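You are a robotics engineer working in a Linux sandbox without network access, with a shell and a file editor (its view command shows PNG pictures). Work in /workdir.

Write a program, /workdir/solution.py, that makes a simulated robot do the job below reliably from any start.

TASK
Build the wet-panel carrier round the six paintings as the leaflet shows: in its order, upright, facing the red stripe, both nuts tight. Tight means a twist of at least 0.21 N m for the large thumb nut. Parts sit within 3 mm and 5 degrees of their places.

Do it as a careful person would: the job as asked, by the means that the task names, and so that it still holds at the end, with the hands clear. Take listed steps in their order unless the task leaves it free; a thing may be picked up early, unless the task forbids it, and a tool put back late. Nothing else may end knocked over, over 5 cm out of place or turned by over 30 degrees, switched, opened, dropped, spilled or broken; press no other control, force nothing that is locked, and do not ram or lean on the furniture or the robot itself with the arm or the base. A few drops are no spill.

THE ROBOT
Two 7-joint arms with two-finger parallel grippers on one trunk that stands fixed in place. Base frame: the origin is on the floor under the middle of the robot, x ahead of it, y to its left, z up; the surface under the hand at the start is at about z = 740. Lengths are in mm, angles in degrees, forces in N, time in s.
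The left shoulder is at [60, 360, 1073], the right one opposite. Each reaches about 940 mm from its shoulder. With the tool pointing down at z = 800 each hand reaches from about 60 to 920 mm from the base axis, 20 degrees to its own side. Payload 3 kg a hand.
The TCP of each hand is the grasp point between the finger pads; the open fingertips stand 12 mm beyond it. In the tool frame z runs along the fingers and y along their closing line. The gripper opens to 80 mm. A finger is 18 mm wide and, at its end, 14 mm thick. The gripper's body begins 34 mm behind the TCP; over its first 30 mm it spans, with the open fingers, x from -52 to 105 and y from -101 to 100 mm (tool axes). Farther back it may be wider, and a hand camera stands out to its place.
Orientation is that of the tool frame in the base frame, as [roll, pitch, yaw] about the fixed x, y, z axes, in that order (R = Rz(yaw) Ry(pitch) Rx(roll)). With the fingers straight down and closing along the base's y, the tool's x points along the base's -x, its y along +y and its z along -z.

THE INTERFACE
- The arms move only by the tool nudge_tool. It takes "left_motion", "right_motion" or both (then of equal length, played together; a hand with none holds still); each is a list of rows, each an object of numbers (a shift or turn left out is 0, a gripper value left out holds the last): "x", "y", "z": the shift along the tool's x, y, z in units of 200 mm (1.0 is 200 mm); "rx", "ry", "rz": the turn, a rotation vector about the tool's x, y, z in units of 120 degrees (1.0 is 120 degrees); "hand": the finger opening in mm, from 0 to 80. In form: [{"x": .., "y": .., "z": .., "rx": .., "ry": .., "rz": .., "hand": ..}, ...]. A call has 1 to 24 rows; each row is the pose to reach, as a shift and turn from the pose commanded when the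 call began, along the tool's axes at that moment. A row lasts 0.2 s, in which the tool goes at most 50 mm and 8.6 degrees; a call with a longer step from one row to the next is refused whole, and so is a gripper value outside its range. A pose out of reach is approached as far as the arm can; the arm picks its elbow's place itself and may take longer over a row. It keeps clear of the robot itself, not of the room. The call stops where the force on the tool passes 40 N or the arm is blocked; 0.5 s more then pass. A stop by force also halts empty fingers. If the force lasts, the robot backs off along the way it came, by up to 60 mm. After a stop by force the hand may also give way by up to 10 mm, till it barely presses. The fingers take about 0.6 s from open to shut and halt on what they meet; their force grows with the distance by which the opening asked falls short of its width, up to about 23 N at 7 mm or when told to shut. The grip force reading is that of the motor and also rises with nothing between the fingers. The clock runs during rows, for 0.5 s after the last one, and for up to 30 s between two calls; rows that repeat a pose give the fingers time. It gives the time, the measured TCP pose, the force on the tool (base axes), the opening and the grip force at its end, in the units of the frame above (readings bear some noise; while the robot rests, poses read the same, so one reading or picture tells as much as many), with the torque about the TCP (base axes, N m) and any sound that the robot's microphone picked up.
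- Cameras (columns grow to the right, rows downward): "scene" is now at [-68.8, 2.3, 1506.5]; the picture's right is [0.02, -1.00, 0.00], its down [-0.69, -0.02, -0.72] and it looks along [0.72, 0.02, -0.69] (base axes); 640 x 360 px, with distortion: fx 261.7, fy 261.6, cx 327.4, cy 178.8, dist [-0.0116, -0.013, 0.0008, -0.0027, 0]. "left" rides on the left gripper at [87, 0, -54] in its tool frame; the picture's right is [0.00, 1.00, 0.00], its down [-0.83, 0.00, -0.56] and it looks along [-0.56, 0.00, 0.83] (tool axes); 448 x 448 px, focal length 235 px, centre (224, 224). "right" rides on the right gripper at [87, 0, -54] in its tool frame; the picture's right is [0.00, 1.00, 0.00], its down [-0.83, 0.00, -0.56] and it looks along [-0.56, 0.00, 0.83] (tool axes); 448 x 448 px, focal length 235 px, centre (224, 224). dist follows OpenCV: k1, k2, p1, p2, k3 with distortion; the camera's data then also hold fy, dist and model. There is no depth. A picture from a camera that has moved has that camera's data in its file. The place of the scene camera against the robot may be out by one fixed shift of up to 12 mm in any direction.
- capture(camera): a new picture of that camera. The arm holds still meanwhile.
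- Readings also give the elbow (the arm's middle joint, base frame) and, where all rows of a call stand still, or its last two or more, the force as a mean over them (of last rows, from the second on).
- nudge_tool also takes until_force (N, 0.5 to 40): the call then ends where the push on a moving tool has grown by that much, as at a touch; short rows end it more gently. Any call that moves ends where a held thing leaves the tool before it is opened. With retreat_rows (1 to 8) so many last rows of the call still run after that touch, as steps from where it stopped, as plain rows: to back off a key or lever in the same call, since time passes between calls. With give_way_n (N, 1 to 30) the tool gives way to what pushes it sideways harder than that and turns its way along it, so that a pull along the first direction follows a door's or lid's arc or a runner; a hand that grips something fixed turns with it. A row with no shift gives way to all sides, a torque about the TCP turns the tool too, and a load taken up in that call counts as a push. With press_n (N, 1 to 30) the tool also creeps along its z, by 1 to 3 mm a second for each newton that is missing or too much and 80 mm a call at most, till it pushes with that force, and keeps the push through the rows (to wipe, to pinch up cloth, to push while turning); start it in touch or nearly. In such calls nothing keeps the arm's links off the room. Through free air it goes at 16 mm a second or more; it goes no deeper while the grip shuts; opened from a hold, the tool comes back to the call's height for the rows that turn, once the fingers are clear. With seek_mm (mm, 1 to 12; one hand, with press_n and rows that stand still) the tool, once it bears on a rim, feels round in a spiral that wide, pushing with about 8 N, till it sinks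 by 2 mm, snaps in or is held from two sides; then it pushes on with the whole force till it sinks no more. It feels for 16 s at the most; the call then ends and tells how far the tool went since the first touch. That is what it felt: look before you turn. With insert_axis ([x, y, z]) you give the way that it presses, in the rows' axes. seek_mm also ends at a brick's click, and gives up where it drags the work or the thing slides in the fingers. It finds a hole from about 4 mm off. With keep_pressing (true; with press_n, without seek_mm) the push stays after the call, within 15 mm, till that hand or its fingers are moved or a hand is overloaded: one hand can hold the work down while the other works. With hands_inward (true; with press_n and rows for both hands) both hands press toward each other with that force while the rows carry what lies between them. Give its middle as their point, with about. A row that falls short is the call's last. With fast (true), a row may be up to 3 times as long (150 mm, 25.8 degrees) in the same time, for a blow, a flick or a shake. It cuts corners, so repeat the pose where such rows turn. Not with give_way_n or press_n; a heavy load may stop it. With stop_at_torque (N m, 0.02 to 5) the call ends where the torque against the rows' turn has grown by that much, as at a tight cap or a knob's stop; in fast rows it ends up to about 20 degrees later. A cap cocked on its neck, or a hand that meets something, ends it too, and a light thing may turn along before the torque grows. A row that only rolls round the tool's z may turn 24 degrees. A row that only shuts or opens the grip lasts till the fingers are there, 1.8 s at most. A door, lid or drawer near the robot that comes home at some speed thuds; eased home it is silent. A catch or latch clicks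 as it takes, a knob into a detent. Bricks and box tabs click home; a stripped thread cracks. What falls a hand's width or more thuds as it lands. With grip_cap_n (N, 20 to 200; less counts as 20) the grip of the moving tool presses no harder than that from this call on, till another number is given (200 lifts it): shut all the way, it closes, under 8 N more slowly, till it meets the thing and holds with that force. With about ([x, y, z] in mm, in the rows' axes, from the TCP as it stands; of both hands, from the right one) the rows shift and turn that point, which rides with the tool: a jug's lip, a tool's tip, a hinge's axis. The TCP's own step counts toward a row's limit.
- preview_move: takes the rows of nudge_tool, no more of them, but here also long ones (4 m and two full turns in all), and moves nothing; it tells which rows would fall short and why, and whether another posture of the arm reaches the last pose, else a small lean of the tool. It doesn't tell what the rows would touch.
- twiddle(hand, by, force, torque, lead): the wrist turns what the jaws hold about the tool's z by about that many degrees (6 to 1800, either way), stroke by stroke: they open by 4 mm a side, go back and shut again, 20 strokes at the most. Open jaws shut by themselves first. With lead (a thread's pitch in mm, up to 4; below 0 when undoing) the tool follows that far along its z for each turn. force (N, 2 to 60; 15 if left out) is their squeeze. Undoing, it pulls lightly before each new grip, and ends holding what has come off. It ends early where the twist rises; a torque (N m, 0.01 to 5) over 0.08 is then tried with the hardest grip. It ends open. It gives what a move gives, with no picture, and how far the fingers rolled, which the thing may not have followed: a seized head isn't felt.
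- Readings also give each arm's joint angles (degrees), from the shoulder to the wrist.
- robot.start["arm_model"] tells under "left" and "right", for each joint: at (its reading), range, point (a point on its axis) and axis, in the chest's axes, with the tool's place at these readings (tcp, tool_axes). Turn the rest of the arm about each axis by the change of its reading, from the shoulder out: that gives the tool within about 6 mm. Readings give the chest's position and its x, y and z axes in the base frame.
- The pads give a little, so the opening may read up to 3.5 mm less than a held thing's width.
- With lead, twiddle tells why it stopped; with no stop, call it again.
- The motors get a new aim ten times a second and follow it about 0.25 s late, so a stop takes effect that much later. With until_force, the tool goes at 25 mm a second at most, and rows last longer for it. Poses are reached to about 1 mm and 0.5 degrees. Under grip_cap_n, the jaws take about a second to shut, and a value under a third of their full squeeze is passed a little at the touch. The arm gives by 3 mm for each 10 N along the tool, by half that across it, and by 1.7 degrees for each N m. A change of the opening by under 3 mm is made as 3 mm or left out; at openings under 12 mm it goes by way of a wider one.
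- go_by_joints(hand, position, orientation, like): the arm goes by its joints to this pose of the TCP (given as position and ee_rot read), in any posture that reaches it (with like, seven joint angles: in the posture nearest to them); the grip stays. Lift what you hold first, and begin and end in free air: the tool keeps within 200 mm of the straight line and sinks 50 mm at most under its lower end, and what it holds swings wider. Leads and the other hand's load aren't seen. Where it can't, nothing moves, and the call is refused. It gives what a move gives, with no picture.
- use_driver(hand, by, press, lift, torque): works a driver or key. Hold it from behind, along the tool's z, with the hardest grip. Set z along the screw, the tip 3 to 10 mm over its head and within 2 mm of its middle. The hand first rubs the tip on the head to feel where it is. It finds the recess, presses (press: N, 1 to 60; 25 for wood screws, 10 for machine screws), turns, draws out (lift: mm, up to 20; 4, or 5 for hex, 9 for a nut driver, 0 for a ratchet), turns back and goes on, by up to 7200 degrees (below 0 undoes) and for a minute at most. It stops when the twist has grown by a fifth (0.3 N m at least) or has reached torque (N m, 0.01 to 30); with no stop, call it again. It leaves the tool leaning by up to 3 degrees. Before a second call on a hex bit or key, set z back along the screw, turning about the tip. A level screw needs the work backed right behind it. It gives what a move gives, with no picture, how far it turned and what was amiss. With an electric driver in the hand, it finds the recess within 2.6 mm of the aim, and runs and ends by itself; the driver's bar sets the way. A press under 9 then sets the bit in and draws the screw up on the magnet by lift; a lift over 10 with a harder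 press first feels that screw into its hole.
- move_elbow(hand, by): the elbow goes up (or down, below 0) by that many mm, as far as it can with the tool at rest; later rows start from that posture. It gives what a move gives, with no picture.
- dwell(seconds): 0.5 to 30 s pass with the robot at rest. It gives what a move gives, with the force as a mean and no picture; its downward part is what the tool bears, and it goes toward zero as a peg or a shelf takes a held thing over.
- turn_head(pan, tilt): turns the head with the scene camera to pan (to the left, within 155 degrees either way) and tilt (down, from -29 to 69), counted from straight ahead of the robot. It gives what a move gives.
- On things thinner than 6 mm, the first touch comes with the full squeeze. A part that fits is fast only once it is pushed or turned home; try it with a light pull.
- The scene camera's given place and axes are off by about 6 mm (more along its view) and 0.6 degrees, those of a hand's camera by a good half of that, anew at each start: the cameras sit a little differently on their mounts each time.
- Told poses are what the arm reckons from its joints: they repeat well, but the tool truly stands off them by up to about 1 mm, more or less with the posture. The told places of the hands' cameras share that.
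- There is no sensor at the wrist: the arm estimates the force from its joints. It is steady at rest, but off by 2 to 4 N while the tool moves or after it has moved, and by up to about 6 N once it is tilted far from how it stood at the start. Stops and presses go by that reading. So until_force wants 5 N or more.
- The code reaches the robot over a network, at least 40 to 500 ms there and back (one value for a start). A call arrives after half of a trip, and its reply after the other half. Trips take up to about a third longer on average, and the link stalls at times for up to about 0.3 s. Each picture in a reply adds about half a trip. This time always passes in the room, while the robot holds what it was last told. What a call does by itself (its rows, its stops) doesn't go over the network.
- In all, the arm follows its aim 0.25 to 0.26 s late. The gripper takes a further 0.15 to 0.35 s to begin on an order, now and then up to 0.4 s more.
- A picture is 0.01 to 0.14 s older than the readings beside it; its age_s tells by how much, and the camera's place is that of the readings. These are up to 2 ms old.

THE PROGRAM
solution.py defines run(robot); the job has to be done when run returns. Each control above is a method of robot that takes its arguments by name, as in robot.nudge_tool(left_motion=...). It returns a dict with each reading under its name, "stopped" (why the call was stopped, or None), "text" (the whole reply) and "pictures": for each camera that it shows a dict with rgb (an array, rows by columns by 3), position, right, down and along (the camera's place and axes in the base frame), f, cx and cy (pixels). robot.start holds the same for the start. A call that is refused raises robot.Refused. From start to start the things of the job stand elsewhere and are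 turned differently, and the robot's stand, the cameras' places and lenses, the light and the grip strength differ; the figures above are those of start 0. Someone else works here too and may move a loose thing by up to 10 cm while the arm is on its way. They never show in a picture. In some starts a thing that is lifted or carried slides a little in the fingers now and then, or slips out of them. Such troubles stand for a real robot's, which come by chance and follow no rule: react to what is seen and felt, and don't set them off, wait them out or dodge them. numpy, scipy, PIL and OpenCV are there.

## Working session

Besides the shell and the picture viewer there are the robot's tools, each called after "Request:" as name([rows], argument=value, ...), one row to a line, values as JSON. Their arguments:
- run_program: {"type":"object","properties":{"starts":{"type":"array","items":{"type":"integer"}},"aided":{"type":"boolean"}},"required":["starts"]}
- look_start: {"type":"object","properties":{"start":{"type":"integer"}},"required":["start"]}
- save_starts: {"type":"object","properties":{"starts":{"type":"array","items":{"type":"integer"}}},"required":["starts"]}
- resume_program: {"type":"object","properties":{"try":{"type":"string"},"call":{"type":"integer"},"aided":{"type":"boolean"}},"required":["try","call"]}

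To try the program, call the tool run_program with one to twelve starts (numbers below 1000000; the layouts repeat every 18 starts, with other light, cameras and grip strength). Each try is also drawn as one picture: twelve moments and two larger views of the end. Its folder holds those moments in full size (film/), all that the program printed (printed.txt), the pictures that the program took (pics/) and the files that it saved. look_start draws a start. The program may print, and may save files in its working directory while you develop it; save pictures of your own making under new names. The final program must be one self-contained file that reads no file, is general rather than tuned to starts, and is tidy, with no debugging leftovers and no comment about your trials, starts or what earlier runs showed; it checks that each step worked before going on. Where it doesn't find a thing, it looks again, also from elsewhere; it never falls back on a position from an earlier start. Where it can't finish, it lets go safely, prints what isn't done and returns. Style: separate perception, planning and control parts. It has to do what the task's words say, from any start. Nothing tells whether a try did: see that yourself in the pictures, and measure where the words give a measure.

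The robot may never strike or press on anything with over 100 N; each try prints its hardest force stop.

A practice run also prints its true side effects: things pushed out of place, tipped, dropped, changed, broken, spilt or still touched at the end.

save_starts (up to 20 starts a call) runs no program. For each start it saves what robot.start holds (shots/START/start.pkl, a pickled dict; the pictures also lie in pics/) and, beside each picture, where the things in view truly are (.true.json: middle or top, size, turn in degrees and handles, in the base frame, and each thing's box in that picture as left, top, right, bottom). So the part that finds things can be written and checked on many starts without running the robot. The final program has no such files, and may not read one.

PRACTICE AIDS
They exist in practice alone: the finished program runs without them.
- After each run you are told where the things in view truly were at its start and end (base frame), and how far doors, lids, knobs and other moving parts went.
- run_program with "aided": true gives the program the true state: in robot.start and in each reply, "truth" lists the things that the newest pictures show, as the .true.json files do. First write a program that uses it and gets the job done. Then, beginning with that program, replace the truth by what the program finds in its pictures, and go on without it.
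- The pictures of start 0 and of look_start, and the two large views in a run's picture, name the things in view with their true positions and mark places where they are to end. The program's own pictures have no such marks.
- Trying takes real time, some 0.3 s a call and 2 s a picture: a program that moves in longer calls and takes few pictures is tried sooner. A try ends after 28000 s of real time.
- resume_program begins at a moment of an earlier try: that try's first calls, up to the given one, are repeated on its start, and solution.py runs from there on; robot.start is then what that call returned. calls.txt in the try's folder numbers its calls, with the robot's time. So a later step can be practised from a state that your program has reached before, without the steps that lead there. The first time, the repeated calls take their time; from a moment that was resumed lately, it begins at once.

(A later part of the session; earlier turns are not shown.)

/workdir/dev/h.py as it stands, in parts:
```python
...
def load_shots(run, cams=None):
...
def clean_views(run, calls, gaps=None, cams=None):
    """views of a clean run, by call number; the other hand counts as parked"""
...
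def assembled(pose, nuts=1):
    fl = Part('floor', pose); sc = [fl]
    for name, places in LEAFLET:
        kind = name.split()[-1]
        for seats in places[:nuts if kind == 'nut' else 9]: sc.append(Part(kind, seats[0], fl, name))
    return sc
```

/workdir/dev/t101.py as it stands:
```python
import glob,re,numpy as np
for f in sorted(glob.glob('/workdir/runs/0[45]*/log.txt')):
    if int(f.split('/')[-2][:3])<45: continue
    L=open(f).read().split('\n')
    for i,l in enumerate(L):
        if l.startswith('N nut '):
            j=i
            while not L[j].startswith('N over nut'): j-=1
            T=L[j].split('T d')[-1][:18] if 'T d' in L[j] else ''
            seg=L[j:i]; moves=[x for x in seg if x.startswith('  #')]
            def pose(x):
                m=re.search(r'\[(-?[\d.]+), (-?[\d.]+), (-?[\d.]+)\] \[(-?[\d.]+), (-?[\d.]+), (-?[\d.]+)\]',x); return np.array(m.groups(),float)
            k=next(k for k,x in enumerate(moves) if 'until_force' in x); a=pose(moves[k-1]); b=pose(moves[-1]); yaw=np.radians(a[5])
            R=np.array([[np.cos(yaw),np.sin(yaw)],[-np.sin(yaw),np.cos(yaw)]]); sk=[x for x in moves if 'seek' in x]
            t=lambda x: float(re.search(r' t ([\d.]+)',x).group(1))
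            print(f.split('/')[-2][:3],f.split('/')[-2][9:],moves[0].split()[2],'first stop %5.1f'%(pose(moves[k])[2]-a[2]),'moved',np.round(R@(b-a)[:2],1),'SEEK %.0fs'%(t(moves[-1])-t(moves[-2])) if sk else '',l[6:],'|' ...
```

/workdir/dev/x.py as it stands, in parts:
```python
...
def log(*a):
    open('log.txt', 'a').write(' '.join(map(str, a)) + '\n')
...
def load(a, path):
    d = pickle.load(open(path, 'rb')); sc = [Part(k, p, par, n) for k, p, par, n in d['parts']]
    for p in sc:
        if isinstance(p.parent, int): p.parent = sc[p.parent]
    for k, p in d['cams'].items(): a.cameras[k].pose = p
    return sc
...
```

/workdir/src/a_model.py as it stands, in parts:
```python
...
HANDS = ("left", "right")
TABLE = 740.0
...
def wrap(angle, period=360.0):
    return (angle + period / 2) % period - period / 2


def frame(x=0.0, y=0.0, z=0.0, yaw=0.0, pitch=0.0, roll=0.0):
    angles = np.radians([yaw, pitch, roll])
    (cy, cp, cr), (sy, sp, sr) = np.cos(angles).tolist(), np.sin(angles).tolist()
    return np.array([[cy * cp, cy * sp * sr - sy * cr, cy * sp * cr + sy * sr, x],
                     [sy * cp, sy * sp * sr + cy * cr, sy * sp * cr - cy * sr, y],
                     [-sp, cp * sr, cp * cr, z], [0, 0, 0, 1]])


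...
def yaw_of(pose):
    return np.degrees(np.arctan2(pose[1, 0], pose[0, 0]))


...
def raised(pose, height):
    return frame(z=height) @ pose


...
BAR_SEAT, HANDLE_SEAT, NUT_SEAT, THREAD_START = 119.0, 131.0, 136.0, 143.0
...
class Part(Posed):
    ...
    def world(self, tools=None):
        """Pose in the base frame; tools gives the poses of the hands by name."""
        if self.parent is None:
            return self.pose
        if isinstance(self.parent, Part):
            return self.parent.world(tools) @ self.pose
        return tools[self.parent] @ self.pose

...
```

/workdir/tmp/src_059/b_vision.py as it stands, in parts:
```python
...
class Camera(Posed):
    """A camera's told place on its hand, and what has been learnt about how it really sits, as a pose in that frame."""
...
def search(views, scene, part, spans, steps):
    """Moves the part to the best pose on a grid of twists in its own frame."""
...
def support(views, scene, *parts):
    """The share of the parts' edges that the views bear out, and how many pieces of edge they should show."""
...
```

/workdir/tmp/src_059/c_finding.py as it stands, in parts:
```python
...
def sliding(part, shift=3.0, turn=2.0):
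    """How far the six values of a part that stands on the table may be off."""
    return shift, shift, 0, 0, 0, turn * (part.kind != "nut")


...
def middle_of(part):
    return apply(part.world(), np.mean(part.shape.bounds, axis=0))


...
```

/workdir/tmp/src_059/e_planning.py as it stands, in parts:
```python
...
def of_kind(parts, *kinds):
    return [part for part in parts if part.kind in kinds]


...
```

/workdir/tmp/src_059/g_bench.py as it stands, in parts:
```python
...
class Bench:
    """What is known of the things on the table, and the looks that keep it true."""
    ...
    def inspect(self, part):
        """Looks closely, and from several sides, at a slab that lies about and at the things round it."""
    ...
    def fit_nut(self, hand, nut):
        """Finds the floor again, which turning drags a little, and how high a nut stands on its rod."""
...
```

```bash
cd /workdir; cat dev/x.py; sed -n '/^def open_steps/,/^def next_choice/p' src/e_planning.py | head -60; sed -n '/^def astray/,/^def /p' src/e_planning.py; grep -n "HANDLING = " -A12 src/e_planning.py
```

```text
# ---- development harness (never part of the final file)
import pickle, time
np.set_printoptions(precision=2, suppress=True, linewidth=200)
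SHOTS = []
def log(*a):
    open('log.txt', 'a').write(' '.join(map(str, a)) + '\n')
def desc(T):
    e = Rotation.from_matrix(T[:3, :3]).as_euler('xyz', degrees=True)
    return '(%.2f %.2f %.2f | yaw %.2f p %.2f r %.2f)' % (*T[:3, 3], e[2], e[1], e[0])
class Spy:
    def __init__(s, robot): s.r = robot; s.start = robot.start; 'arm_model' in s.start or s.start.update(arm_model=pickle.load(open('/workdir/shots/3/start.pkl', 'rb'))['arm_model']); s.Refused = robot.Refused; s.n = 0; s.last = robot.start; s.start['pictures'] = {**{h: dict(zip(('right', 'down', 'along', 'position'), (frame(*s.start[h + '_position'], *s.start[h + '_ee_rot'][::-1]) @ CAMERA_MOUNT)[:3].T)) for h in HANDS}, **(s.start.get('pictures') or {})}
    def __getattr__(s, name):
        f = getattr(s.r, name)
        def call(**kw):
            s.n += 1
            try: rep = f(**kw)
            except s.Refused as e: log('  #%d REFUSED' % s.n, name, e); raise
            if name == 'capture':
                rep['readings'] = {k: v for k, v in s.last.items() if k not in ('pictures', 'truth', 'text', 'arm_model')}
                SHOTS.append((str(s.n), kw['camera'], rep)); log('  #%d capture %s shot %d' % (s.n, kw['camera'], len(SHOTS) - 1))
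            elif name != 'preview_move':
                s.last = rep
                if name != 'dwell':
                    h = kw.get('hand') or ('left' if 'left_motion' in kw else 'right')
                    log('  #%d %s %s' % (s.n, name[:5], h[0]), len(kw.get(h + '_motion', [])), {k: (np.round(v) if k == 'like' else v) for k, v in kw.items() if 'motion' not in k and k not in ('hand', 'position', 'orientation')} or '', rep[h + '_position'], rep[h + '_ee_rot'], 'F', rep[h + '_contact_force'], 'M', rep[h + '_moment'], 'gap', rep[h + '_finger_gap'], 'q', np.round(rep[h + '_joint angles']).astype(int), 't', rep['t'], rep['stopped'] or '')
                    extra = [l for l in rep['text'].split('\n') if not l.startswith(('t:', 'left_', 'right_', 'chest', 'head', 'left j', 'right j', 'truth', 'stops so far'))]
                    if extra: log('     ', ' | '.join(extra)[:500])
            return rep
        return call
def save_shots(): pickle.dump(SHOTS, open('shots.pkl', 'wb'))
def truth_scene(start):
    import sys; sys.path.insert(0, '/workdir/dev')
    from truth import things
    T = things(start % 18)
    kinds = {'carrier floor': 'floor', 'grooved end wall': 'wall', 'plywood guard': 'guard', 'landscape painting': 'painting', 'clamping bar': 'bar', 'carrying handle': 'handle', 'large thumb nut': 'nut'}
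    out = []
    for t in T:
        if t['name'] not in kinds: continue
        k = kinds[t['name']]
        z = t['foot_top_z'][0] + (TENON if k == 'wall' else 0)
        p = Part(k, frame(t['centre'][0], t['centre'][1], z, t['yaw'])); out.append(p)
        if k == 'wall': out.append(Part('stand', frame(t['centre'][0], t['centre'][1], TABLE, t['yaw'])))
        if k == 'guard': out.append(Part('rack', p.pose @ frame(0, -SLOT_Y[0], -SLOT_FLOOR)))
    return out
def survey(a, start):
    sc = truth_scene(start); V = []
    for h in HANDS: a.move(h, raised(a.tools[h], 1080 - a.tools[h][2, 3]), PARK[h])
    for h in HANDS:
        s = SIDE[h]
        for x, y, z, yaw, pitch in ((480, 520, 1100, -10, -10), (600, 330, 1080, -70, -10), (620, 130, 1100, -30, -20), (600, 130, 1080, 60, -10)):
            a.move(h, tool_pose(x, y * s + 50, z, yaw * s, pitch)); V.append(a.picture(h))
        a.move(h, PARK[h])
    fr = {p: (3, 3, 0, 0, 0, 2) for p in sc}; fr.update({a.cameras[h]: (3, 3, 3, .4, .4, .4) for h in HANDS})
    refine(V, sc, fr, tolerances=(4, 3, 2, 1))
    fr.update({v: VIEW_SLACK for v in V}); refine(V, sc, fr, tolerances=(1, .7))
    for h in HANDS: log(h, to_twist(a.cameras[h].pose))
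    return sc
def dump(a, sc, name):
    idx = {p: i for i, p in enumerate(sc)}
    pickle.dump(dict(parts=[(p.kind, p.pose, idx.get(p.parent, p.parent) if p.parent is not None else None, p.name) for p in sc], cams={k: c.pose for k, c in a.cameras.items()}), open(name + '.pkl', 'wb'))
    log('=== dump', name, 'at call', a.robot.n)
def load(a, path):
    d = pickle.load(open(path, 'rb')); sc = [Part(k, p, par, n) for k, p, par, n in d['parts']]
    for p in sc:
        if isinstance(p.parent, int): p.parent = sc[p.parent]
    for k, p in d['cams'].items(): a.cameras[k].pose = p
    return sc
def run_test(robot):
    try: test(Spy(robot))
    finally: save_shots()
def kind(sc, k, key=lambda p: -p.pose[1, 3]): return sorted([p for p in sc if p.kind == k], key=key)
def open_steps(parts):
    """The leaflet's steps that are still to do: the parts that are left for each, and its empty places."""
    floor = floor_of(parts)
    for name, places in LEAFLET:
        named = [part for part in parts if part.name == name]
        empty = [seats for seats in places
                 if not any(part.parent is floor and np.linalg.norm((part.pose - seats[0])[:2, 3]) < 8 for part in named)]
        if empty:
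            yield [part for part in named if part.parent is not floor], empty


def pairing(parts, left, places):
    """The cheapest way to share out the places of a step among the parts that are left for it."""
    floor = floor_of(parts).pose
    ways = [[choose(parts, part, seats, floor) for part, seats in zip(order, places)] for order in itertools.permutations(left)]
    return min(ways, key=lambda choices: sum(min(choice.cost, 1000) for choice in choices))


def next_choice(parts, left, places):
def astray(parts, part):
    """Whether a slab lies about, or stands where it can't be taken in the usual way."""
    return part.kind in SLABS and part.parent is None and (tilt_of(part.pose) > 3 or step_cost(parts, part) == np.inf)


class Rescue:
    """Plans the next move toward setting a slab upright.

    It is pinched by a corner and stood on the table. If no finger gets under it, it first has to overhang the
    table's edge: a guard is carried there by its edges, and the wider slabs are slid there.
    """

    def __init__(self, parts, part, area, front, linkages):
        self.parts, self.part, self.area, self.front, self.linkages = parts, part, area, front, linkages
        self.rooms = [empty_room(hand, [thing for thing in parts if thing is not part], front) for hand in HANDS]
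        self.pinches, self.width = pinch_list(part.kind), HANDLING[part.kind].width
        self.slab = part.pose @ SLABS[part.kind][0]
        self.footing = frame(*self.slab[:2, 3], TABLE, yaw_of(self.slab))
        self.flat = inverse(self.footing) @ on_table(part, levelled(part, SLABS[part.kind][0][:3, 1]))
        self.gap = 8.0 if part.kind == "guard" else 40.0

    def plan(self):
        """A carry, a push, or a chore that clears the way for one; None if nothing helps."""
        plan = self.standing()
        if plan is None and self.front and abs(self.slab[2, 1]) > 0.9:
            plan = self.carrying() or self.pushing() or self.chore()
        return plan

    def fitting(self, pose, wanted):
        """The pinches that fit the slab at a pose with the wanted room, each with its cost and the room of its hand."""
        for room, pinch in itertools.product(self.rooms, self.pinches):
            tools = [pose @ pinch.pose @ frame(z=-back) for back in (0, 25, 50)]
            if all(room.spare(tool, self.width + PINCH_PLAY) > wanted for tool in tools):
                leeway = min(self.linkages[room.hand].leeway(room.hand, tool) for tool in tools[::2] + [raised(tools[0], 120)])
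                if leeway > wanted:
                    spare = room.spare(tools[0], self.width + PINCH_PLAY)
                    yield pinch.cost + max(15 - leeway, 0) / 5 + max(12 - spare, 0) / 4, room, pinch

    def next_cost(self, pose):
        """The cost of going on from a pose of the slab."""
        if abs(pose[2, 2]) < 0.9:
            return 0.0 if any(pinch.upright for _, _, pinch in self.fitting(pose, 8.0)) else np.inf
        twin = Part(self.part.kind, on_table(self.part, upright(pose)), name=self.part.name)
        return step_cost([twin if part is self.part else part for part in self.parts], twin) / 2

    def carry(self, room, grip, width, stance, xs):
        """A carry with a grip to the best free place near by, in a stance and at one of the xs; None if there is none."""
        (low, high), best = self.area, (np.inf, None)
        grid = itertools.product(xs, np.arange(low[1] + 75, high[1] - 75, 30))
        for way_cost, x, y in sorted((np.hypot(x - self.slab[0, 3], y - self.slab[1, 3]) / 250, x, y) for x, y in grid):
            for yaw in range(0, 360, 20) if way_cost < best[0] else ():
                pose = on_table(self.part, frame(x, y, 0, yaw) @ stance)
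                gap, tool = Solids([(pose, self.part.shape.hull)]).gap_to(room.things), raised(pose @ grip, 3)
                cost = way_cost + max(50 - gap, 0) / 20 if gap > 15 else np.inf
                if cost < best[0]:
                    cost += strain(room, [tool, tool @ frame(z=-50), raised(tool, 80)], width + PINCH_PLAY, 15.0)
                if cost < best[0]:
                    best = min(best, (cost + self.next_cost(pose), Carry(room.hand, grip, width, pose)), key=lambda answer: answer[0])
        return best[1]

    def standing(self):
        xs = np.arange(self.area[0][0] + 60, self.area[1][0] - 60, 20)
        best = sorted(self.fitting(self.part.pose, 2.0), key=lambda answer: answer[0])[:4]
        return next(filter(None, (self.carry(room, pinch.pose, self.width, pinch.stance, xs) for _, room, pinch in best)), None)

    def edge_grips(self, pose):
        """The rooms and grips of the hands that can take a lying guard at a pose by its two long edges."""
        slab = pose @ SLABS["guard"][0]
        if self.part.kind == "guard" and abs(slab[2, 2]) < 0.12 and abs(slab[2, 0]) < 0.2:
            for along, turn, room in itertools.product((0, 25, -25, 45, -45), (0, 180), self.rooms):
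                tool = tool_pose(*apply(slab, (along, 0, 0)) + 10.3 * Z, yaw_of(slab) + turn)
                if strain(room, [raised(tool, 4), raised(tool, 50)], GUARD_HEIGHT + PINCH_PLAY) < 4:
                    yield room, inverse(pose) @ tool

    def carrying(self):
        xs, best = [self.front + EDGE_MARGIN], itertools.islice(self.edge_grips(self.part.pose), 4)
        return next(filter(None, (self.carry(room, grip, GUARD_HEIGHT, self.flat, xs) for room, grip in best)), None)

    def presses(self):
        """The hands' rooms, and tool poses over the slab's footing at which the fingertips press on it; the best first."""
        _, width, half, height = SLABS[self.part.kind]
        places = ((0, 0), (0.4, 0), (-0.4, 0), (0, 0.5), (0, -0.5), (0.7, 0), (-0.7, 0))
        points = apply(inverse(self.footing) @ self.slab, [(x * width, half * np.sign(self.slab[2, 1]), z * height) for x, z in places])
        return [(room, tool_pose(*point + (1 + abs(lean) / 6) * Z, turn, lean) @ frame(z=-12))
                for lean in (0, -20, 20) for point in points for turn in range(0, 360, 45) for room in self.rooms]

    def can_press(self, room, tool):
        return tool[0, 3] > self.front + 10 and reach_left(room.hand, tool) > 8 and room.spare(tool, self.gap) > 4

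    def swept(self, footing):
        """The box that has to be free for the slab to lie on a footing."""
        corners = apply(self.flat, box_corners(np.array(self.part.shape.bounds)))
        return footing, np.array([[corners.min(0), corners.max(0) + 30 * Z]])

    def way_out(self):
        """The footings over which the slab can be slid to where it can be taken, drawing away from what it lies on; or None."""
        presses, last_x = self.presses(), min(self.front + EDGE_MARGIN, self.footing[0, 3])
        heap, seen, order = [(0.0, 0, 0.0, [self.footing], -np.inf)], set(), itertools.count(1)
        while heap and len(seen) < 5000:
            _, _, cost, footings, before = heapq.heappop(heap)
            footing, (x, y) = footings[-1], footings[-1][:2, 3]
            cell = round(x / 12), round(y / 12), round(yaw_of(footing) / 12)
            if cell in seen or len(footings) > 1 and not (x < self.area[1][0] and self.area[0][1] < y < self.area[1][1]):
                continue
            gaps = Solids([self.swept(footing)]).gaps_to(self.rooms[0].things)
            if (gaps < np.minimum(before - 0.3, 3)).any():
                continue
            seen.add(cell)
            index = next((index for index, (room, tool) in enumerate(presses) if self.can_press(room, footing @ tool)), None)
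            if index is None:
                continue
            presses.insert(0, presses.pop(index))
            if len(footings) > 1 and (gaps.min() > 25 and any(self.edge_grips(footing @ self.flat))
                                      or x <= last_x and any(self.fitting(footing @ self.flat, 8.0))):
                return footings
            steps = [frame(x=15), frame(x=-15), frame(y=15), frame(y=-15), frame(yaw=12), frame(yaw=-12)]
            for price, after in zip((1, 1, 1, 1, 1.6, 1.6, 1), [footing @ step for step in steps] + [frame(x=-15) @ footing]):
                after[0, 3] = max(after[0, 3], last_x)
                total = cost + price * (1 + np.clip(25 - gaps.min(), 0, 25) / 40)
                heapq.heappush(heap, (total + (after[0, 3] - last_x) / 8, next(order), total, footings + [after], gaps))
        return None

    def pushing(self):
        """The first stretch of the way out, as far as one press takes the slab before it is looked at again."""
        footings = itertools.takewhile(lambda footing: abs(wrap(yaw_of(footing) - yaw_of(self.footing))) < 50, self.way_out() or [])
        footings, answers = list(footings)[:14], [(-np.inf, None)]
        for index, (room, tool) in enumerate(self.presses()):
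            poses = list(itertools.takewhile(lambda pose: self.can_press(room, pose), (footing @ tool for footing in footings)))
            if len(poses) > 1:
                answers.append((len(poses) - index / 40, Push(room.hand, self.gap, poses)))
        return max(answers, key=lambda answer: answer[0])[1]

    def chore(self):
        """A small part to put aside because it blocks the way out."""
        part, fixed = self.part, [thing for thing in self.parts if thing not in loose(self.parts)]
        footings = Rescue(fixed, part, self.area, self.front, self.linkages).way_out()
        if footings is None:
            return None
        seated = Part(part.kind, empty_places(self.parts, part)[0][0], floor_of(self.parts), part.name)
        parts = [thing for thing in self.parts if thing is not part] + [seated, Part(part.kind, part.pose, name="obstacle")]
        return next(iter(clearing(parts, self.area, [], [self.swept(footing) for footing in footings])[1]), None)
15:HANDLING = {
16-    "wall": Handling(44, 16, 30, 18, 14, 0),
17-    "guard": Handling(16, 4, 12, 22, 120, 35),
18-    "painting": Handling(24, 4, 12, 22, 120, 35),
19-    "bar": Handling(70, 48, 62, 12, 54, 0),
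20-    "handle": Handling(34, 12.4, 26, 12, 42, 0),
21-    "nut": Handling(44, 27, 38, 12, 25, 7),
22-    "floor": Handling(36, 6, 30, 0, 0, 0),
23-}
24-
25-# The leaflet's steps: the name of the part, and its places on the floor, each with the poses that fill it.
26-LEAFLET = [("wall", [[frame(side * WALL_X, 0, FLOOR_TOP, 90 + 90 * side)] for side in (-1, 1)]),
27-           ("guard", [[frame(0, y, FLOOR_TOP, turn) for turn in (0, 180)] for y in GROOVE_Y[[0, -1]]])]
```

```bash
cd /workdir; sed -n '/^def find_fallen/,$p' src/c_finding.py; python dev/t101.py | awk '{print $6,$7,$8,$9,$10,$11,$12}' | awk '{print $1}' | sort -n | uniq -c | tr '\n' ';'; echo; ls runs | tail -20; cat runs/060_start183/printed.txt | head -20
```

```text
def find_fallen(views, parts, part, expected, spots, span):
    """Looks for a part in the free holders and round the spots, one after the other. False if it isn't found."""
    before, ends = (part.parent, part.pose), (part.world(), expected)
    found = list(holder_guesses(views, parts, part))
    for spot in spots:
        found += free_guesses(views, parts, part, spot, span, expected)
        if any(guess.share > 0.78 and guess.gain > 45 for guess in found):
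            break
    DEBUG.append(("fallen", sorted(found, key=lambda guess: -guess.gain)))  #dbg

    def credit(guess):
        place = Part(part.kind, guess.pose, guess.parent).world()
        return guess.gain - max(min(np.linalg.norm((place - end)[:2, 3]) for end in ends) - 120, 0) / 15

    best = max(found, key=credit, default=None)
    if best is None or credit(best) < 15 or best.share < 0.45:
        part.parent, part.pose = before
        return False
    part.parent, part.pose = best.parent, best.pose
    if part.kind in PANELS:
        choose_twin(best_views(views, middle_of(part)), parts, part, expected)
    steepest = np.eye(3)[np.argmax(np.abs(part.pose[2, :3]))]
    if part.parent is None and abs(part.pose[2, :3] @ steepest) > np.cos(np.radians(3.5)):
        part.pose = levelled(part, steepest)
        if abs(on_table(part, part.pose) - part.pose)[2, 3] < 3:
            part.pose = on_table(part, part.pose)
    return True


DEBUG = []  #dbg
      2 -14.4;      1 -14.2;      1 -14.1;      2 -13.9;      1 -13.8;      1 -13.7;      1 -13.6;      5 -13.5;      3 -13.4;      3 -13.3;      1 -13.2;      5 -13.0;      1 -12.9;      5 -12.8;      1 -12.6;      2 -12.3;      1 -12.2;      1 -12.1;      1 -12.0;      1 -11.8;      1 -11.7;      1 -11.5;      1 -6.9;      1 -6.3;      1 -5.8;      1 -5.7;      2 -5.5;      1 -5.4;      1 -5.0;      1 -4.8;      1 -4.7;      1 -4.6;      3 -4.5;      2 -4.4;      2 -4.3;      2 -4.2;      1 -4.1;      1 -4.0;      1 -3.8;      3 -3.6;      1 -3.5;      1 -3.4;      1 -3.3;      3 -3.2;      1 -3.1;      1 -3.0;      2 -2.9;      2 -2.7;      1 -2.1;      1 -1.9;      2 0.0;
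058_start169
058_start170
058_start171
059_start158
059_start172
059_start173
059_start174
060_start175
060_start176
060_start177
060_start178
060_start179
060_start180
060_start181
060_start182
060_start183
060_start184
060_start185
060_start186
061_start183
Trouble: the right hand was stopped on its way
Trouble: a nut isn't on its rod
Trouble: a nut doesn't run down
Trouble: a nut doesn't run down
Trouble: a nut doesn't run down
Trouble: a nut doesn't run down
Trouble: a nut doesn't run down
Not done: tightening the nuts
```

```bash
cd /workdir; sed -n '/^def clean_views/,$p' dev/h.py; grep -n "twiddle" runs/060_start183/calls.txt | head -12 | cut -c1-260; ls runs/060_start183 runs/059_start172; grep -h "N nutfit" runs/059*/log.txt | cut -c1-60 | head -20; grep -h twidd -A1 runs/059_start172/log.txt | head -6 | cut -c1-330; ls dev/t1[01]*.py
```

```text
def clean_views(run, calls, gaps=None, cams=None):
    """views of a clean run, by call number; the other hand counts as parked"""
    import json
    run = '/workdir/runs/' + run
    cams = cams or {n: Camera(n) for n in HANDS}
    caps = [int(l.split()[0]) for l in open(run + '/calls.txt') if 'capture' in l]
    F = sorted([f for f in glob.glob(run + '/pics/*.png') if not f.split('/')[-1].startswith('000')], key=lambda f: int(f.split('/')[-1].split('_')[0]))
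    M = dict(zip(caps, F)); V = []
    for k, c in enumerate(caps[:calls] if isinstance(calls, int) else calls):
        pic = json.load(open(M[c][:-3] + 'json')); pic['rgb'] = np.array(Image.open(M[c]).convert('RGB'))
        g = gaps[k] if gaps else 80
        V.append(View(cams[M[c].split('_')[-1][:-4]], pic, dict(PARK), {h: g for h in HANDS}))
    return V, cams

def assembled(pose, nuts=1):
    fl = Part('floor', pose); sc = [fl]
    for name, places in LEAFLET:
        kind = name.split()[-1]
        for seats in places[:nuts if kind == 'nut' else 9]: sc.append(Part(kind, seats[0], fl, name))
    return sc
691:691 1133.9 s twiddle
699:699 1190.6 s twiddle
712:712 1274.2 s twiddle
721:721 1337.5 s twiddle
736:736 1384.1 s twiddle
749:749 1404.3 s twiddle
757:757 1414.4 s twiddle
765:765 1424.3 s twiddle
773:773 1434.3 s twiddle
781:781 1444.2 s twiddle
789:789 1454.2 s twiddle
855:855 1537.9 s twiddle
runs/059_start172:
area.pkl
c133.pkl
c163.pkl
c195.pkl
c243.pkl
c292.pkl
c331.pkl
c366.pkl
c402.pkl
c440.pkl
c479.pkl
c516.pkl
c546.pkl
c577.pkl
c601.pkl
calls.txt
film
film.png
front.pkl
helds.pkl
log.txt
pics
printed.txt
shots.pkl
solution.py

runs/060_start183:
calls.txt
film
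film.png
pics
printed.txt
solution.py
N nutfit 142.6 [ 0.69 26.29] T d[0.  0.5 0.4] yaw -40.3 tilt
N nutfit 139.8 [ 0.68 26.12] T d[0.5 0.9 0.2] yaw -43.4 tilt
N nutfit 139.9 [ 0.64 26.19] T d[0.9 0.8 0.1] yaw -43.3 tilt
N nutfit 137.6 [ 0.71 21.8 ] T d[0.3 0.8 1.4] yaw 60.3 tilt 
N nutfit 142.9 [ 0.57 26.8 ] T d[-0.2  0.5  0.1] yaw 61.4 ti
N nutfit 140.1 [ 0.6  26.75] T d[-0.7  0.9 -0.1] yaw 60.3 ti
N nutfit 140.8 [ 0.64 26.73] T d[-0.2  0.4 -0.8] yaw 60.4 ti
N nutfit 137.7 [ 0.69 25.5 ] T d[-0.2  0.3  0.3] yaw 61.5 ti
N nutfit 137.5 [ 0.63 25.53] T d[ 0.1 -0.2  0.5] yaw 61.5 ti
N nutfit 136.8 [ 0.68 25.02] T d[-1.1  0.7  1.2] yaw -52.2 t
N nutfit 138.3 [ 0.61 25.1 ] T d[0.6 0.4 0.7] yaw 60.7 tilt 
N nutfit 136.8 [ 0.72 20.79] T d[-0.7  0.8  1.2] yaw 8.7 til
N nutfit 137.1 [ 0.67 25.05] T d[-0.3  0.6  0.9] yaw 8.7 til
N nutfit 136.4 [ 0.67 23.27] T d[0.6 1.  0.6] yaw -76.3 tilt
N nutfit 137.1 [ 0.59 25.46] T d[0.3 0.4 0.9] yaw -52.4 tilt
N nutfit 136.3 [ 0.61 25.45] T d[0.2 0.5 0.7] yaw 60.7 tilt 
N nutfit 136.5 [ 0.68 25.  ] T d[0.6 0.6 0.5] yaw 4.2 tilt 0
N nutfit 143.3 [ 0.72 26.86] T d[-0.6  0.5 -0.3] yaw -25.6 t
N nutfit 140.7 [ 0.68 28.41] T d[-0.7  1.  -0.7] yaw -20.5 t
N nutfit 140.8 [ 0.72 26.8 ] T d[-0.7  0.9 -0.8] yaw -20.4 t
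  #637 twidd l 0 {'by': 900.0, 'force': 10.0, 'lead': 1.0} [697.5, 228.7, 901.6] [-178.8, -0.1, 57.1] F [-0.9, -0.8, 0.8] M [-0.01, 0.11, -0.04] gap 42.8 q [  -5   31   18  103  -13   50 -103] t 1046.1 
      fingers rolled: 900.0 | strokes: 7
--
  #645 twidd l 0 {'by': 900.0, 'force': 10.0, 'lead': 1.0} [697.5, 228.8, 896.8] [-180.0, 0.6, 56.8] F [-1.7, 1.3, -0.1] M [-0.12, 0.04, -0.02] gap 41.7 q [  -9   32   22  103  -15   48 -103] t 1115.5 
      fingers rolled: 900.0 | strokes: 7
--
dev/t10.py
dev/t100.py
dev/t101.py
dev/t102.py
dev/t103.py
dev/t104.py
dev/t105.py
dev/t106.py
dev/t107.py
dev/t108.py
dev/t109.py
dev/t11.py
```

```bash
cd /workdir; grep -l 183 dev/t10*.py dev/e6*.py; cat dev/e62.py; sed -n 1,25p dev/h.py; sed -n 725,760p runs/060_start183/calls.txt | tr '\n' ';'; cat dev/t109.py
```

```text
dev/t100.py
def test(robot):
    a = Arms(robot); h = 'right'
    log(robot.start.get('text', '')[:1500])
    a.picture(h); a.move(h, raised(a.aims[h], 14), step=5.0); a.picture(h)
    for s in SHOTS: log([(t['name'], t['centre'], t['tilt'], t['yaw']) for t in s[2].get('truth') or [] if 'nut' in t['name'] or 'floor' in t['name'] or 'handle' in t['name']])
"""offline helpers"""
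import pickle, glob, os, sys
import numpy as np
_src = ''.join(open(f).read() for f in sorted(glob.glob('/workdir/src/[a-z]_*.py')))
def note(*a): pass
exec(compile(_src, 'all', 'exec'), globals())
from PIL import Image, ImageDraw
np.set_printoptions(precision=2, suppress=True, linewidth=200)

def tool_from(rd, h):
    T = frame(*rd[h + '_position'], *rd[h + '_ee_rot'][::-1]); return T

def load_shots(run, cams=None):
    cams = cams or {n: Camera(n) for n in ('left', 'right', 'scene')}
    S = pickle.load(open(f'{run}/shots.pkl', 'rb')); V = []
    for tag, cam, rep in S:
        rd = rep.get('readings')
        tools = {h: tool_from(rd, h) if rd else frame(0, 0, 3000) for h in HANDS}
        gaps = {h: rd[h + '_finger_gap'] if rd else 80 for h in HANDS}
        v = View(cams[cam], rep['pictures'][cam], tools, gaps); v.tag = tag; v.truth = rep.get('truth'); V.append(v)
    return V, cams

def scene_from_truth(T):
    kinds = {'carrier floor': 'floor', 'grooved end wall': 'wall', 'plywood guard': 'guard', 'landscape painting': 'painting', 'clamping bar': 'bar', 'carrying handle': 'handle', 'large thumb nut': 'nut'}
    out = []; seen = set()
725 1341.6 s nudge_tool;726 1342.9 s nudge_tool;727 1343.8 s nudge_tool;728 1347.0 s go_by_joints;729 1347.9 s nudge_tool;730 1351.2 s go_by_joints;731 1352.6 s nudge_tool;732 1353.5 s nudge_tool;733 1354.6 s dwell;734 1354.8 s capture;735 1356.4 s nudge_tool;736 1384.1 s twiddle;737 1385.2 s nudge_tool;738 1386.3 s dwell;739 1386.5 s capture;740 1388.0 s nudge_tool;741 1390.7 s go_by_joints;742 1391.5 s nudge_tool;743 1395.3 s go_by_joints;744 1397.4 s nudge_tool;745 1398.3 s nudge_tool;746 1399.5 s dwell;747 1399.7 s capture;748 1401.0 s nudge_tool;749 1404.3 s twiddle;750 1405.4 s nudge_tool;751 1406.6 s dwell;752 1406.7 s capture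;753 1408.4 s nudge_tool;754 1409.6 s dwell;755 1409.7 s capture;756 1411.1 s nudge_tool;757 1414.4 s twiddle;758 1415.5 s nudge_tool;759 1416.7 s dwell;760 1416.8 s capture;import glob,re,sys,numpy as np,collections
R=collections.defaultdict(list)
for f in sorted(sum([glob.glob(f'/workdir/runs/{int(r):03d}_*/log.txt') for r in sys.argv[1:]],[])):
    if '056_start158' in f: continue
    for l in open(f):
        m=re.match(r'N h[eo]ld (?:\w+ )?(\w+) k (\d+) \[(.*?)\] \[(.*?)\] T d\[(.*?)\]',l)
        if m: R[m[1]].append((int(m[2]),*map(float,m[3].split()),*map(float,m[4].split()),*map(float,m[5].split())))
for k,r in R.items():
    r=np.array(r); s=r[:,0]>0; e=np.linalg.norm(r[:,6:9],axis=1)
    print('%-9s n %4d share %.2f (p5 %.2f) err med %.1f p95 %.1f | slid %3d err med %.1f, over 3 mm: %d'%(k,len(r),np.median(r[~s,1]),np.percentile(r[~s,1],5),np.median(e[~s]),np.percentile(e[~s],95),s.sum(),np.median(e[s]) if s.any() else 0,(e[s]>3).sum()))
```

```bash
cd /workdir; cat dev/t100.py | head -30; tail -5 runs/061_start183/log.txt | cut -c1-500
```

```text
from h import *
run='060_start183'
if not os.path.exists('../tmp/cal183.pkl'):
    V,cams=clean_views(run,12); parts,missing=first_scene(V); print(missing); pickle.dump({n:c.pose for n,c in cams.items()},open('../tmp/cal183.pkl','wb'))
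cams={n:Camera(n) for n in HANDS}
for n,p in pickle.load(open('../tmp/cal183.pkl','rb')).items(): cams[n].pose=p; print(n,to_twist(p))
class A: pass
V,_=clean_views(run,[641,666,675,689,710],[27,27,27,40,40],cams); ims=[]
for c,v in zip((641,666,675,689,710),V):
    sc=assembled(frame(623,9,TABLE,12),0); fl=sc[0]
    a=A(); a.picture=lambda h:v; a.tools=v.tools; b=Bench(a); b.parts=sc
    search([v],sc,fl,sliding(fl,10,6),(.8,.8,1,1,1,.4)); b.check_floor([v])
    msg=''
    if c<680:
        g=inverse(tool_pose(0,0,14,0,0)); nut=Part('nut',g,'right'); sc.append(nut)
        b.fit_held('right',nut,g); msg=str(to_twist(nut.pose@inverse(g)))
        b.fit_over([v],nut,fl); msg+=' '+str(to_twist(nut.pose@inverse(g)))+' nut on floor '+desc(inverse(fl.pose)@nut.world(v.tools))+' %.2f'%support([v],sc,nut)[0]
    print(c,'floor',desc(fl.pose),'tool',desc(v.tools[v.camera.name]),msg)
    ims.append(overlay(v,sc,crop=(124,140,324,400),scale=3))
mosaic(ims[:3],'../tmp/m1.png',3)
  #2 capture right shot 0
  #3 nudge r 3  [533.1, -6.2, 921.2] [-179.8, 0.5, -5.6] F [-0.2, -0.9, -1.2] M [-0.09, -0.29, -0.01] gap 26.6 q [  34   18    3  118    0   44 -138] t 978.1 
  #5 capture right shot 1
[('carrier floor', [631.0, 11.0, 816.0], 0, 9.0), ('carrying handle', [632.0, 10.0, 898.0], 0, 9.0), ('large thumb nut', [533.0, -6.0, 900.0], 2, 99.0)]
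[('carrier floor', [631.0, 11.0, 816.0], 0, 9.0), ('carrying handle', [632.0, 10.0, 898.0], 0, 9.0), ('large thumb nut', [533.0, -6.0, 914.0], 2, 99.0)]
```

```bash
cd /workdir/dev; cat > t110.py <<'E'
from h import *
run='060_start183'
cams={n:Camera(n) for n in HANDS}
for n,p in pickle.load(open('../tmp/cal183.pkl','rb')).items(): cams[n].pose=p
class A: pass
caps=[int(l.split()[0]) for l in open('/workdir/runs/'+run+'/calls.txt') if 'capture' in l]; caps=[c for c in caps if c>684 and c<800]
V,_=clean_views(run,caps,[40]*len(caps),cams); ims=[]
for c,v in zip(caps,V):
    sc=assembled(frame(631,11,TABLE,9),2); fl=sc[0]
    a=A(); a.picture=lambda h:v; a.tools=v.tools; b=Bench(a); b.parts=sc
    nut=min(of_kind(sc,'nut'),key=lambda n:np.linalg.norm((n.world()-v.tools[v.camera.name])[:2,3]))
    nut.pose=raised(nut.pose,4)
    try:
        search([v],sc,fl,sliding(fl,10,6),(.8,.8,1,1,1,.4)); b.fit_nut(v.camera.name,nut); m=''
    except Trouble as e: m=e
    print(c,v.camera.name,nut.pose[0,3],np.round(nut.pose[2,3],1),np.round(support([v],sc,nut),2),m)
E
python t110.py
cat > t111.py <<'E'
from h import *
import re
class A: pass
for run in ('059_start158','059_start172','059_start173','059_start174'):
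    R='/workdir/runs/'+run; d=pickle.load(open(sorted(glob.glob(R+'/c[0-9]*.pkl'),key=lambda f:int(f.split('/c')[-1][:-4]))[-1],'rb'))
    V,cams=load_shots(R)
    for k,p in d['cams'].items(): cams[k].pose=p
    L=open(R+'/log.txt').read().split('\n'); out=[]
    for i,l in enumerate(L):
        if l.startswith('N nutfit'):
            j=i
            while 'capture' not in L[j]: j-=1
            v=V[int(L[j].split()[-1])]; T=[t for t in v.truth if 'floor' in t['name']]
            if not T: continue
            t=T[0]; yaw0=yaw_of([p for p in d['parts'] if p[0]=='floor'][0][1])
            sc=assembled(frame(*t['centre'][:2],TABLE,yaw0+wrap(t['yaw']-yaw0,180)),2)
            a=A(); a.picture=lambda h:v; a.tools=v.tools; b=Bench(a); b.parts=sc
            nut=min(of_kind(sc,'nut'),key=lambda n:np.linalg.norm((n.world()-v.tools[v.camera.name])[:2,3]))
            nut.pose=raised(nut.pose,float(l.split()[2])-NUT_SEAT+1.5)
            b.fit_nut(v.camera.name,nut); tn=min([t for t in v.truth if 'nut' in t['name']],key=lambda t:np.linalg.norm(np.array(t['centre'])-middle_of(nut)))
            out.append((support([v],sc,nut)[0],tn['centre'][2]-middle_of(nut)[2]))
    out=np.array(out); print(run,'support',np.round(np.percentile(out[:,0],[0,50]),2),'dz',np.round(np.percentile(out[:,1],[0,50,100]),1))
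E
python t111.py
```

```text
689 right -101.0 143.1 [ 0.67 27.59] 
694 right -101.0 140.4 [ 0.64 27.06] 
697 right -101.0 140.8 [ 0.54 27.16] 
702 right -101.0 138.4 [ 0.65 27.11] 
710 left 101.0 137.7 [ 0.37 25.4 ] 
715 left 101.0 143.9 [ 0.26 21.82] a nut isn't on its rod
719 left 101.0 137.7 [ 0.39 25.36] 
724 left 101.0 143.4 [ 0.26 26.65] a nut isn't on its rod
734 right -101.0 138.8 [ 0.57 27.06] 
739 right -101.0 137.8 [ 0.78 26.6 ] 
747 left 101.0 137.6 [ 0.4  25.41] 
752 left 101.0 144.5 [ 0.47 23.1 ] 
755 left 101.0 137.7 [ 0.39 25.37] 
760 left 101.0 139.8 [ 0.46 22.11] 
763 left 101.0 142.8 [ 0.47 26.75] 
768 left 101.0 141.1 [ 0.46 22.02] 
771 left 101.0 137.3 [ 0.42 25.37] 
776 left 101.0 136.9 [ 0.4  20.74] 
779 left 101.0 142.4 [ 0.44 26.74] 
784 left 101.0 135.6 [ 0.43 20.66] 
787 left 101.0 137.9 [ 0.41 25.41] 
792 left 101.0 141.2 [ 0.48 22.03] 
059_start158 support [0.54 0.7 ] dz [-0.6  0.1  1.3]
059_start172 support [0.61 0.74] dz [-1.1 -0.5  0.2]
059_start173 support [0.53 0.62] dz [-0.8 -0.2  0.4]
059_start174 support [0.62 0.73] dz [-0.8 -0.1  0.4]
```

```bash
cd /workdir; sed -n 655,690p runs/060_start183/calls.txt | tr '\n' ';'; cat dev/cont.py; cat runs/061_start183/calls.txt | tail -7 | tr '\n' ';'; head -30 runs/061_start183/log.txt | cut -c1-200
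```

```text
655 1006.5 s nudge_tool;656 1008.7 s nudge_tool;657 1010.5 s nudge_tool;658 1012.0 s nudge_tool;659 1013.1 s dwell;660 1013.3 s capture;661 1015.7 s nudge_tool;662 1018.4 s go_by_joints;663 1019.6 s nudge_tool;664 1020.7 s nudge_tool;665 1021.9 s dwell;666 1022.1 s capture;667 1023.5 s nudge_tool;668 1025.6 s nudge_tool;669 1026.5 s nudge_tool;670 1028.1 s nudge_tool;671 1036.4 s nudge_tool;672 1037.5 s nudge_tool;673 1038.5 s nudge_tool;674 1039.7 s dwell;675 1039.8 s capture;676 1041.9 s nudge_tool;677 1042.8 s nudge_tool;678 1044.8 s nudge_tool;679 1045.7 s nudge_tool;680 1047.3 s nudge_tool;681 1062.7 s nudge_tool;682 1063.7 s nudge_tool;683 1065.0 s nudge_tool;684 1066.1 s nudge_tool;685 1068.5 s go_by_joints;686 1070.1 s nudge_tool;687 1071.0 s nudge_tool;688 1072.1 s dwell;689 1072.3 s capture;690 1073.8 s nudge_tool;# continue the job from a dumped state: STATE is set by the file that follows
def resumed(robot, path, area=None):
    job = Job(robot); job.bench.parts = load(job.arms, path); job.prepared = True
    import os
    f = os.path.dirname(path) + '/area.pkl'
    job.bench.area = pickle.load(open(f, 'rb')) if os.path.exists(f) else np.array(area, float)
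    f = os.path.dirname(path) + '/front.pkl'
    job.bench.front = pickle.load(open(f, 'rb')) if os.path.exists(f) else job.bench.area[0][0] - 17
    for rack in of_kind(job.parts, 'rack'): job.homes[rack] = rack.pose
    return job
def run(robot): run_test(robot)
643 973.4 s nudge_tool;644 975.4 s nudge_tool;645 976.5 s dwell;646 976.7 s capture;647 978.1 s nudge_tool;648 979.2 s dwell;649 979.4 s capture;t: 975.4
left_position: [330.2, 619.7, 1100.2]
left_ee_rot: [-179.9, -0.2, 180.0]
left_contact_force: [-0.2, -0.2, -1.4]
left_moment: [0.03, -0.04, 0.11]
left_finger_gap: 25.9
left_gripper_force: 0.0
left_joint angles: [-42.0, -32.0, -1.6, 145.5, -1.0, 66.8, -43.1]
left_elbow: [-14.0, 296.0, 1385.0]
right_position: [532.2, -6.2, 907.1]
right_ee_rot: [-179.8, 0.6, -5.6]
right_contact_force: [0.1, -0.5, 0.3]
right_moment: [-0.06, -0.25, 0.23]
right_finger_gap: 26.6
right_gripper_force: 28.8
right_joint angles: [34.4, 19.6, 2.4, 118.1, -0.4, 42.5, -137.5]
right_elbow: [210.2, -253.1, 1343.1]
right joints allow a turn about the tool's z of: [290.0, -80.0]
chest position: [-0.1, 0.0, 1073.1]
chest axes: [[1.0, 0.0, 0.0], [0.0, 1.0, 0.0], [0.0, 0.0, 1.0]]
head pan, tilt: [1.2, 47.5]
stopped in row 7 (right hand): the force on the tool changed by as much as was asked; the commanded pose now lies on the row's line, as far along as the tool got
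  #2 capture right shot 0
  #3 nudge r 3  [533.1, -6.2, 921.2] [-179.8, 0.5, -5.6] F [-0.2, -0.9, -1.2] M [-0.09, -0.29, -0.01] gap 26.6 q [  34   18    3  118    0   44 -138] t 978.1 
  #5 capture right shot 1
[('carrier floor', [631.0, 11.0, 816.0], 0, 9.0), ('carrying handle', [632.0, 10.0, 898.0], 0, 9.0), ('large thumb nut', [533.0, -6.0, 900.0], 2, 99.0)]
[('carrier floor', [631.0, 11.0, 816.0], 0, 9.0), ('carrying handle', [632.0, 10.0, 898.0], 0, 9.0), ('large thumb nut', [533.0, -6.0, 914.0], 2, 99.0)]
```

```bash
cd /workdir/dev; python - <<'E'
from ed import *
G='../src/g_bench.py'; J='../src/h_job.py'; F='../src/f_control.py'
import inspect, ed; print(inspect.getsource(ed))
E
```

```text
def sub(path, old, new, count=1):
    path = '/workdir/src/' + path
    s = open(path).read()
    assert s.count(old) == count, (path, old, s.count(old))
    open(path, 'w').write(s.replace(old, new))
def between(path, start, end, new):
    path = '/workdir/src/' + path
    s = open(path).read(); a = s.index(start); b = s.index(end, a) if end else len(s)
    open(path, 'w').write(s[:a] + new + s[b:])
```

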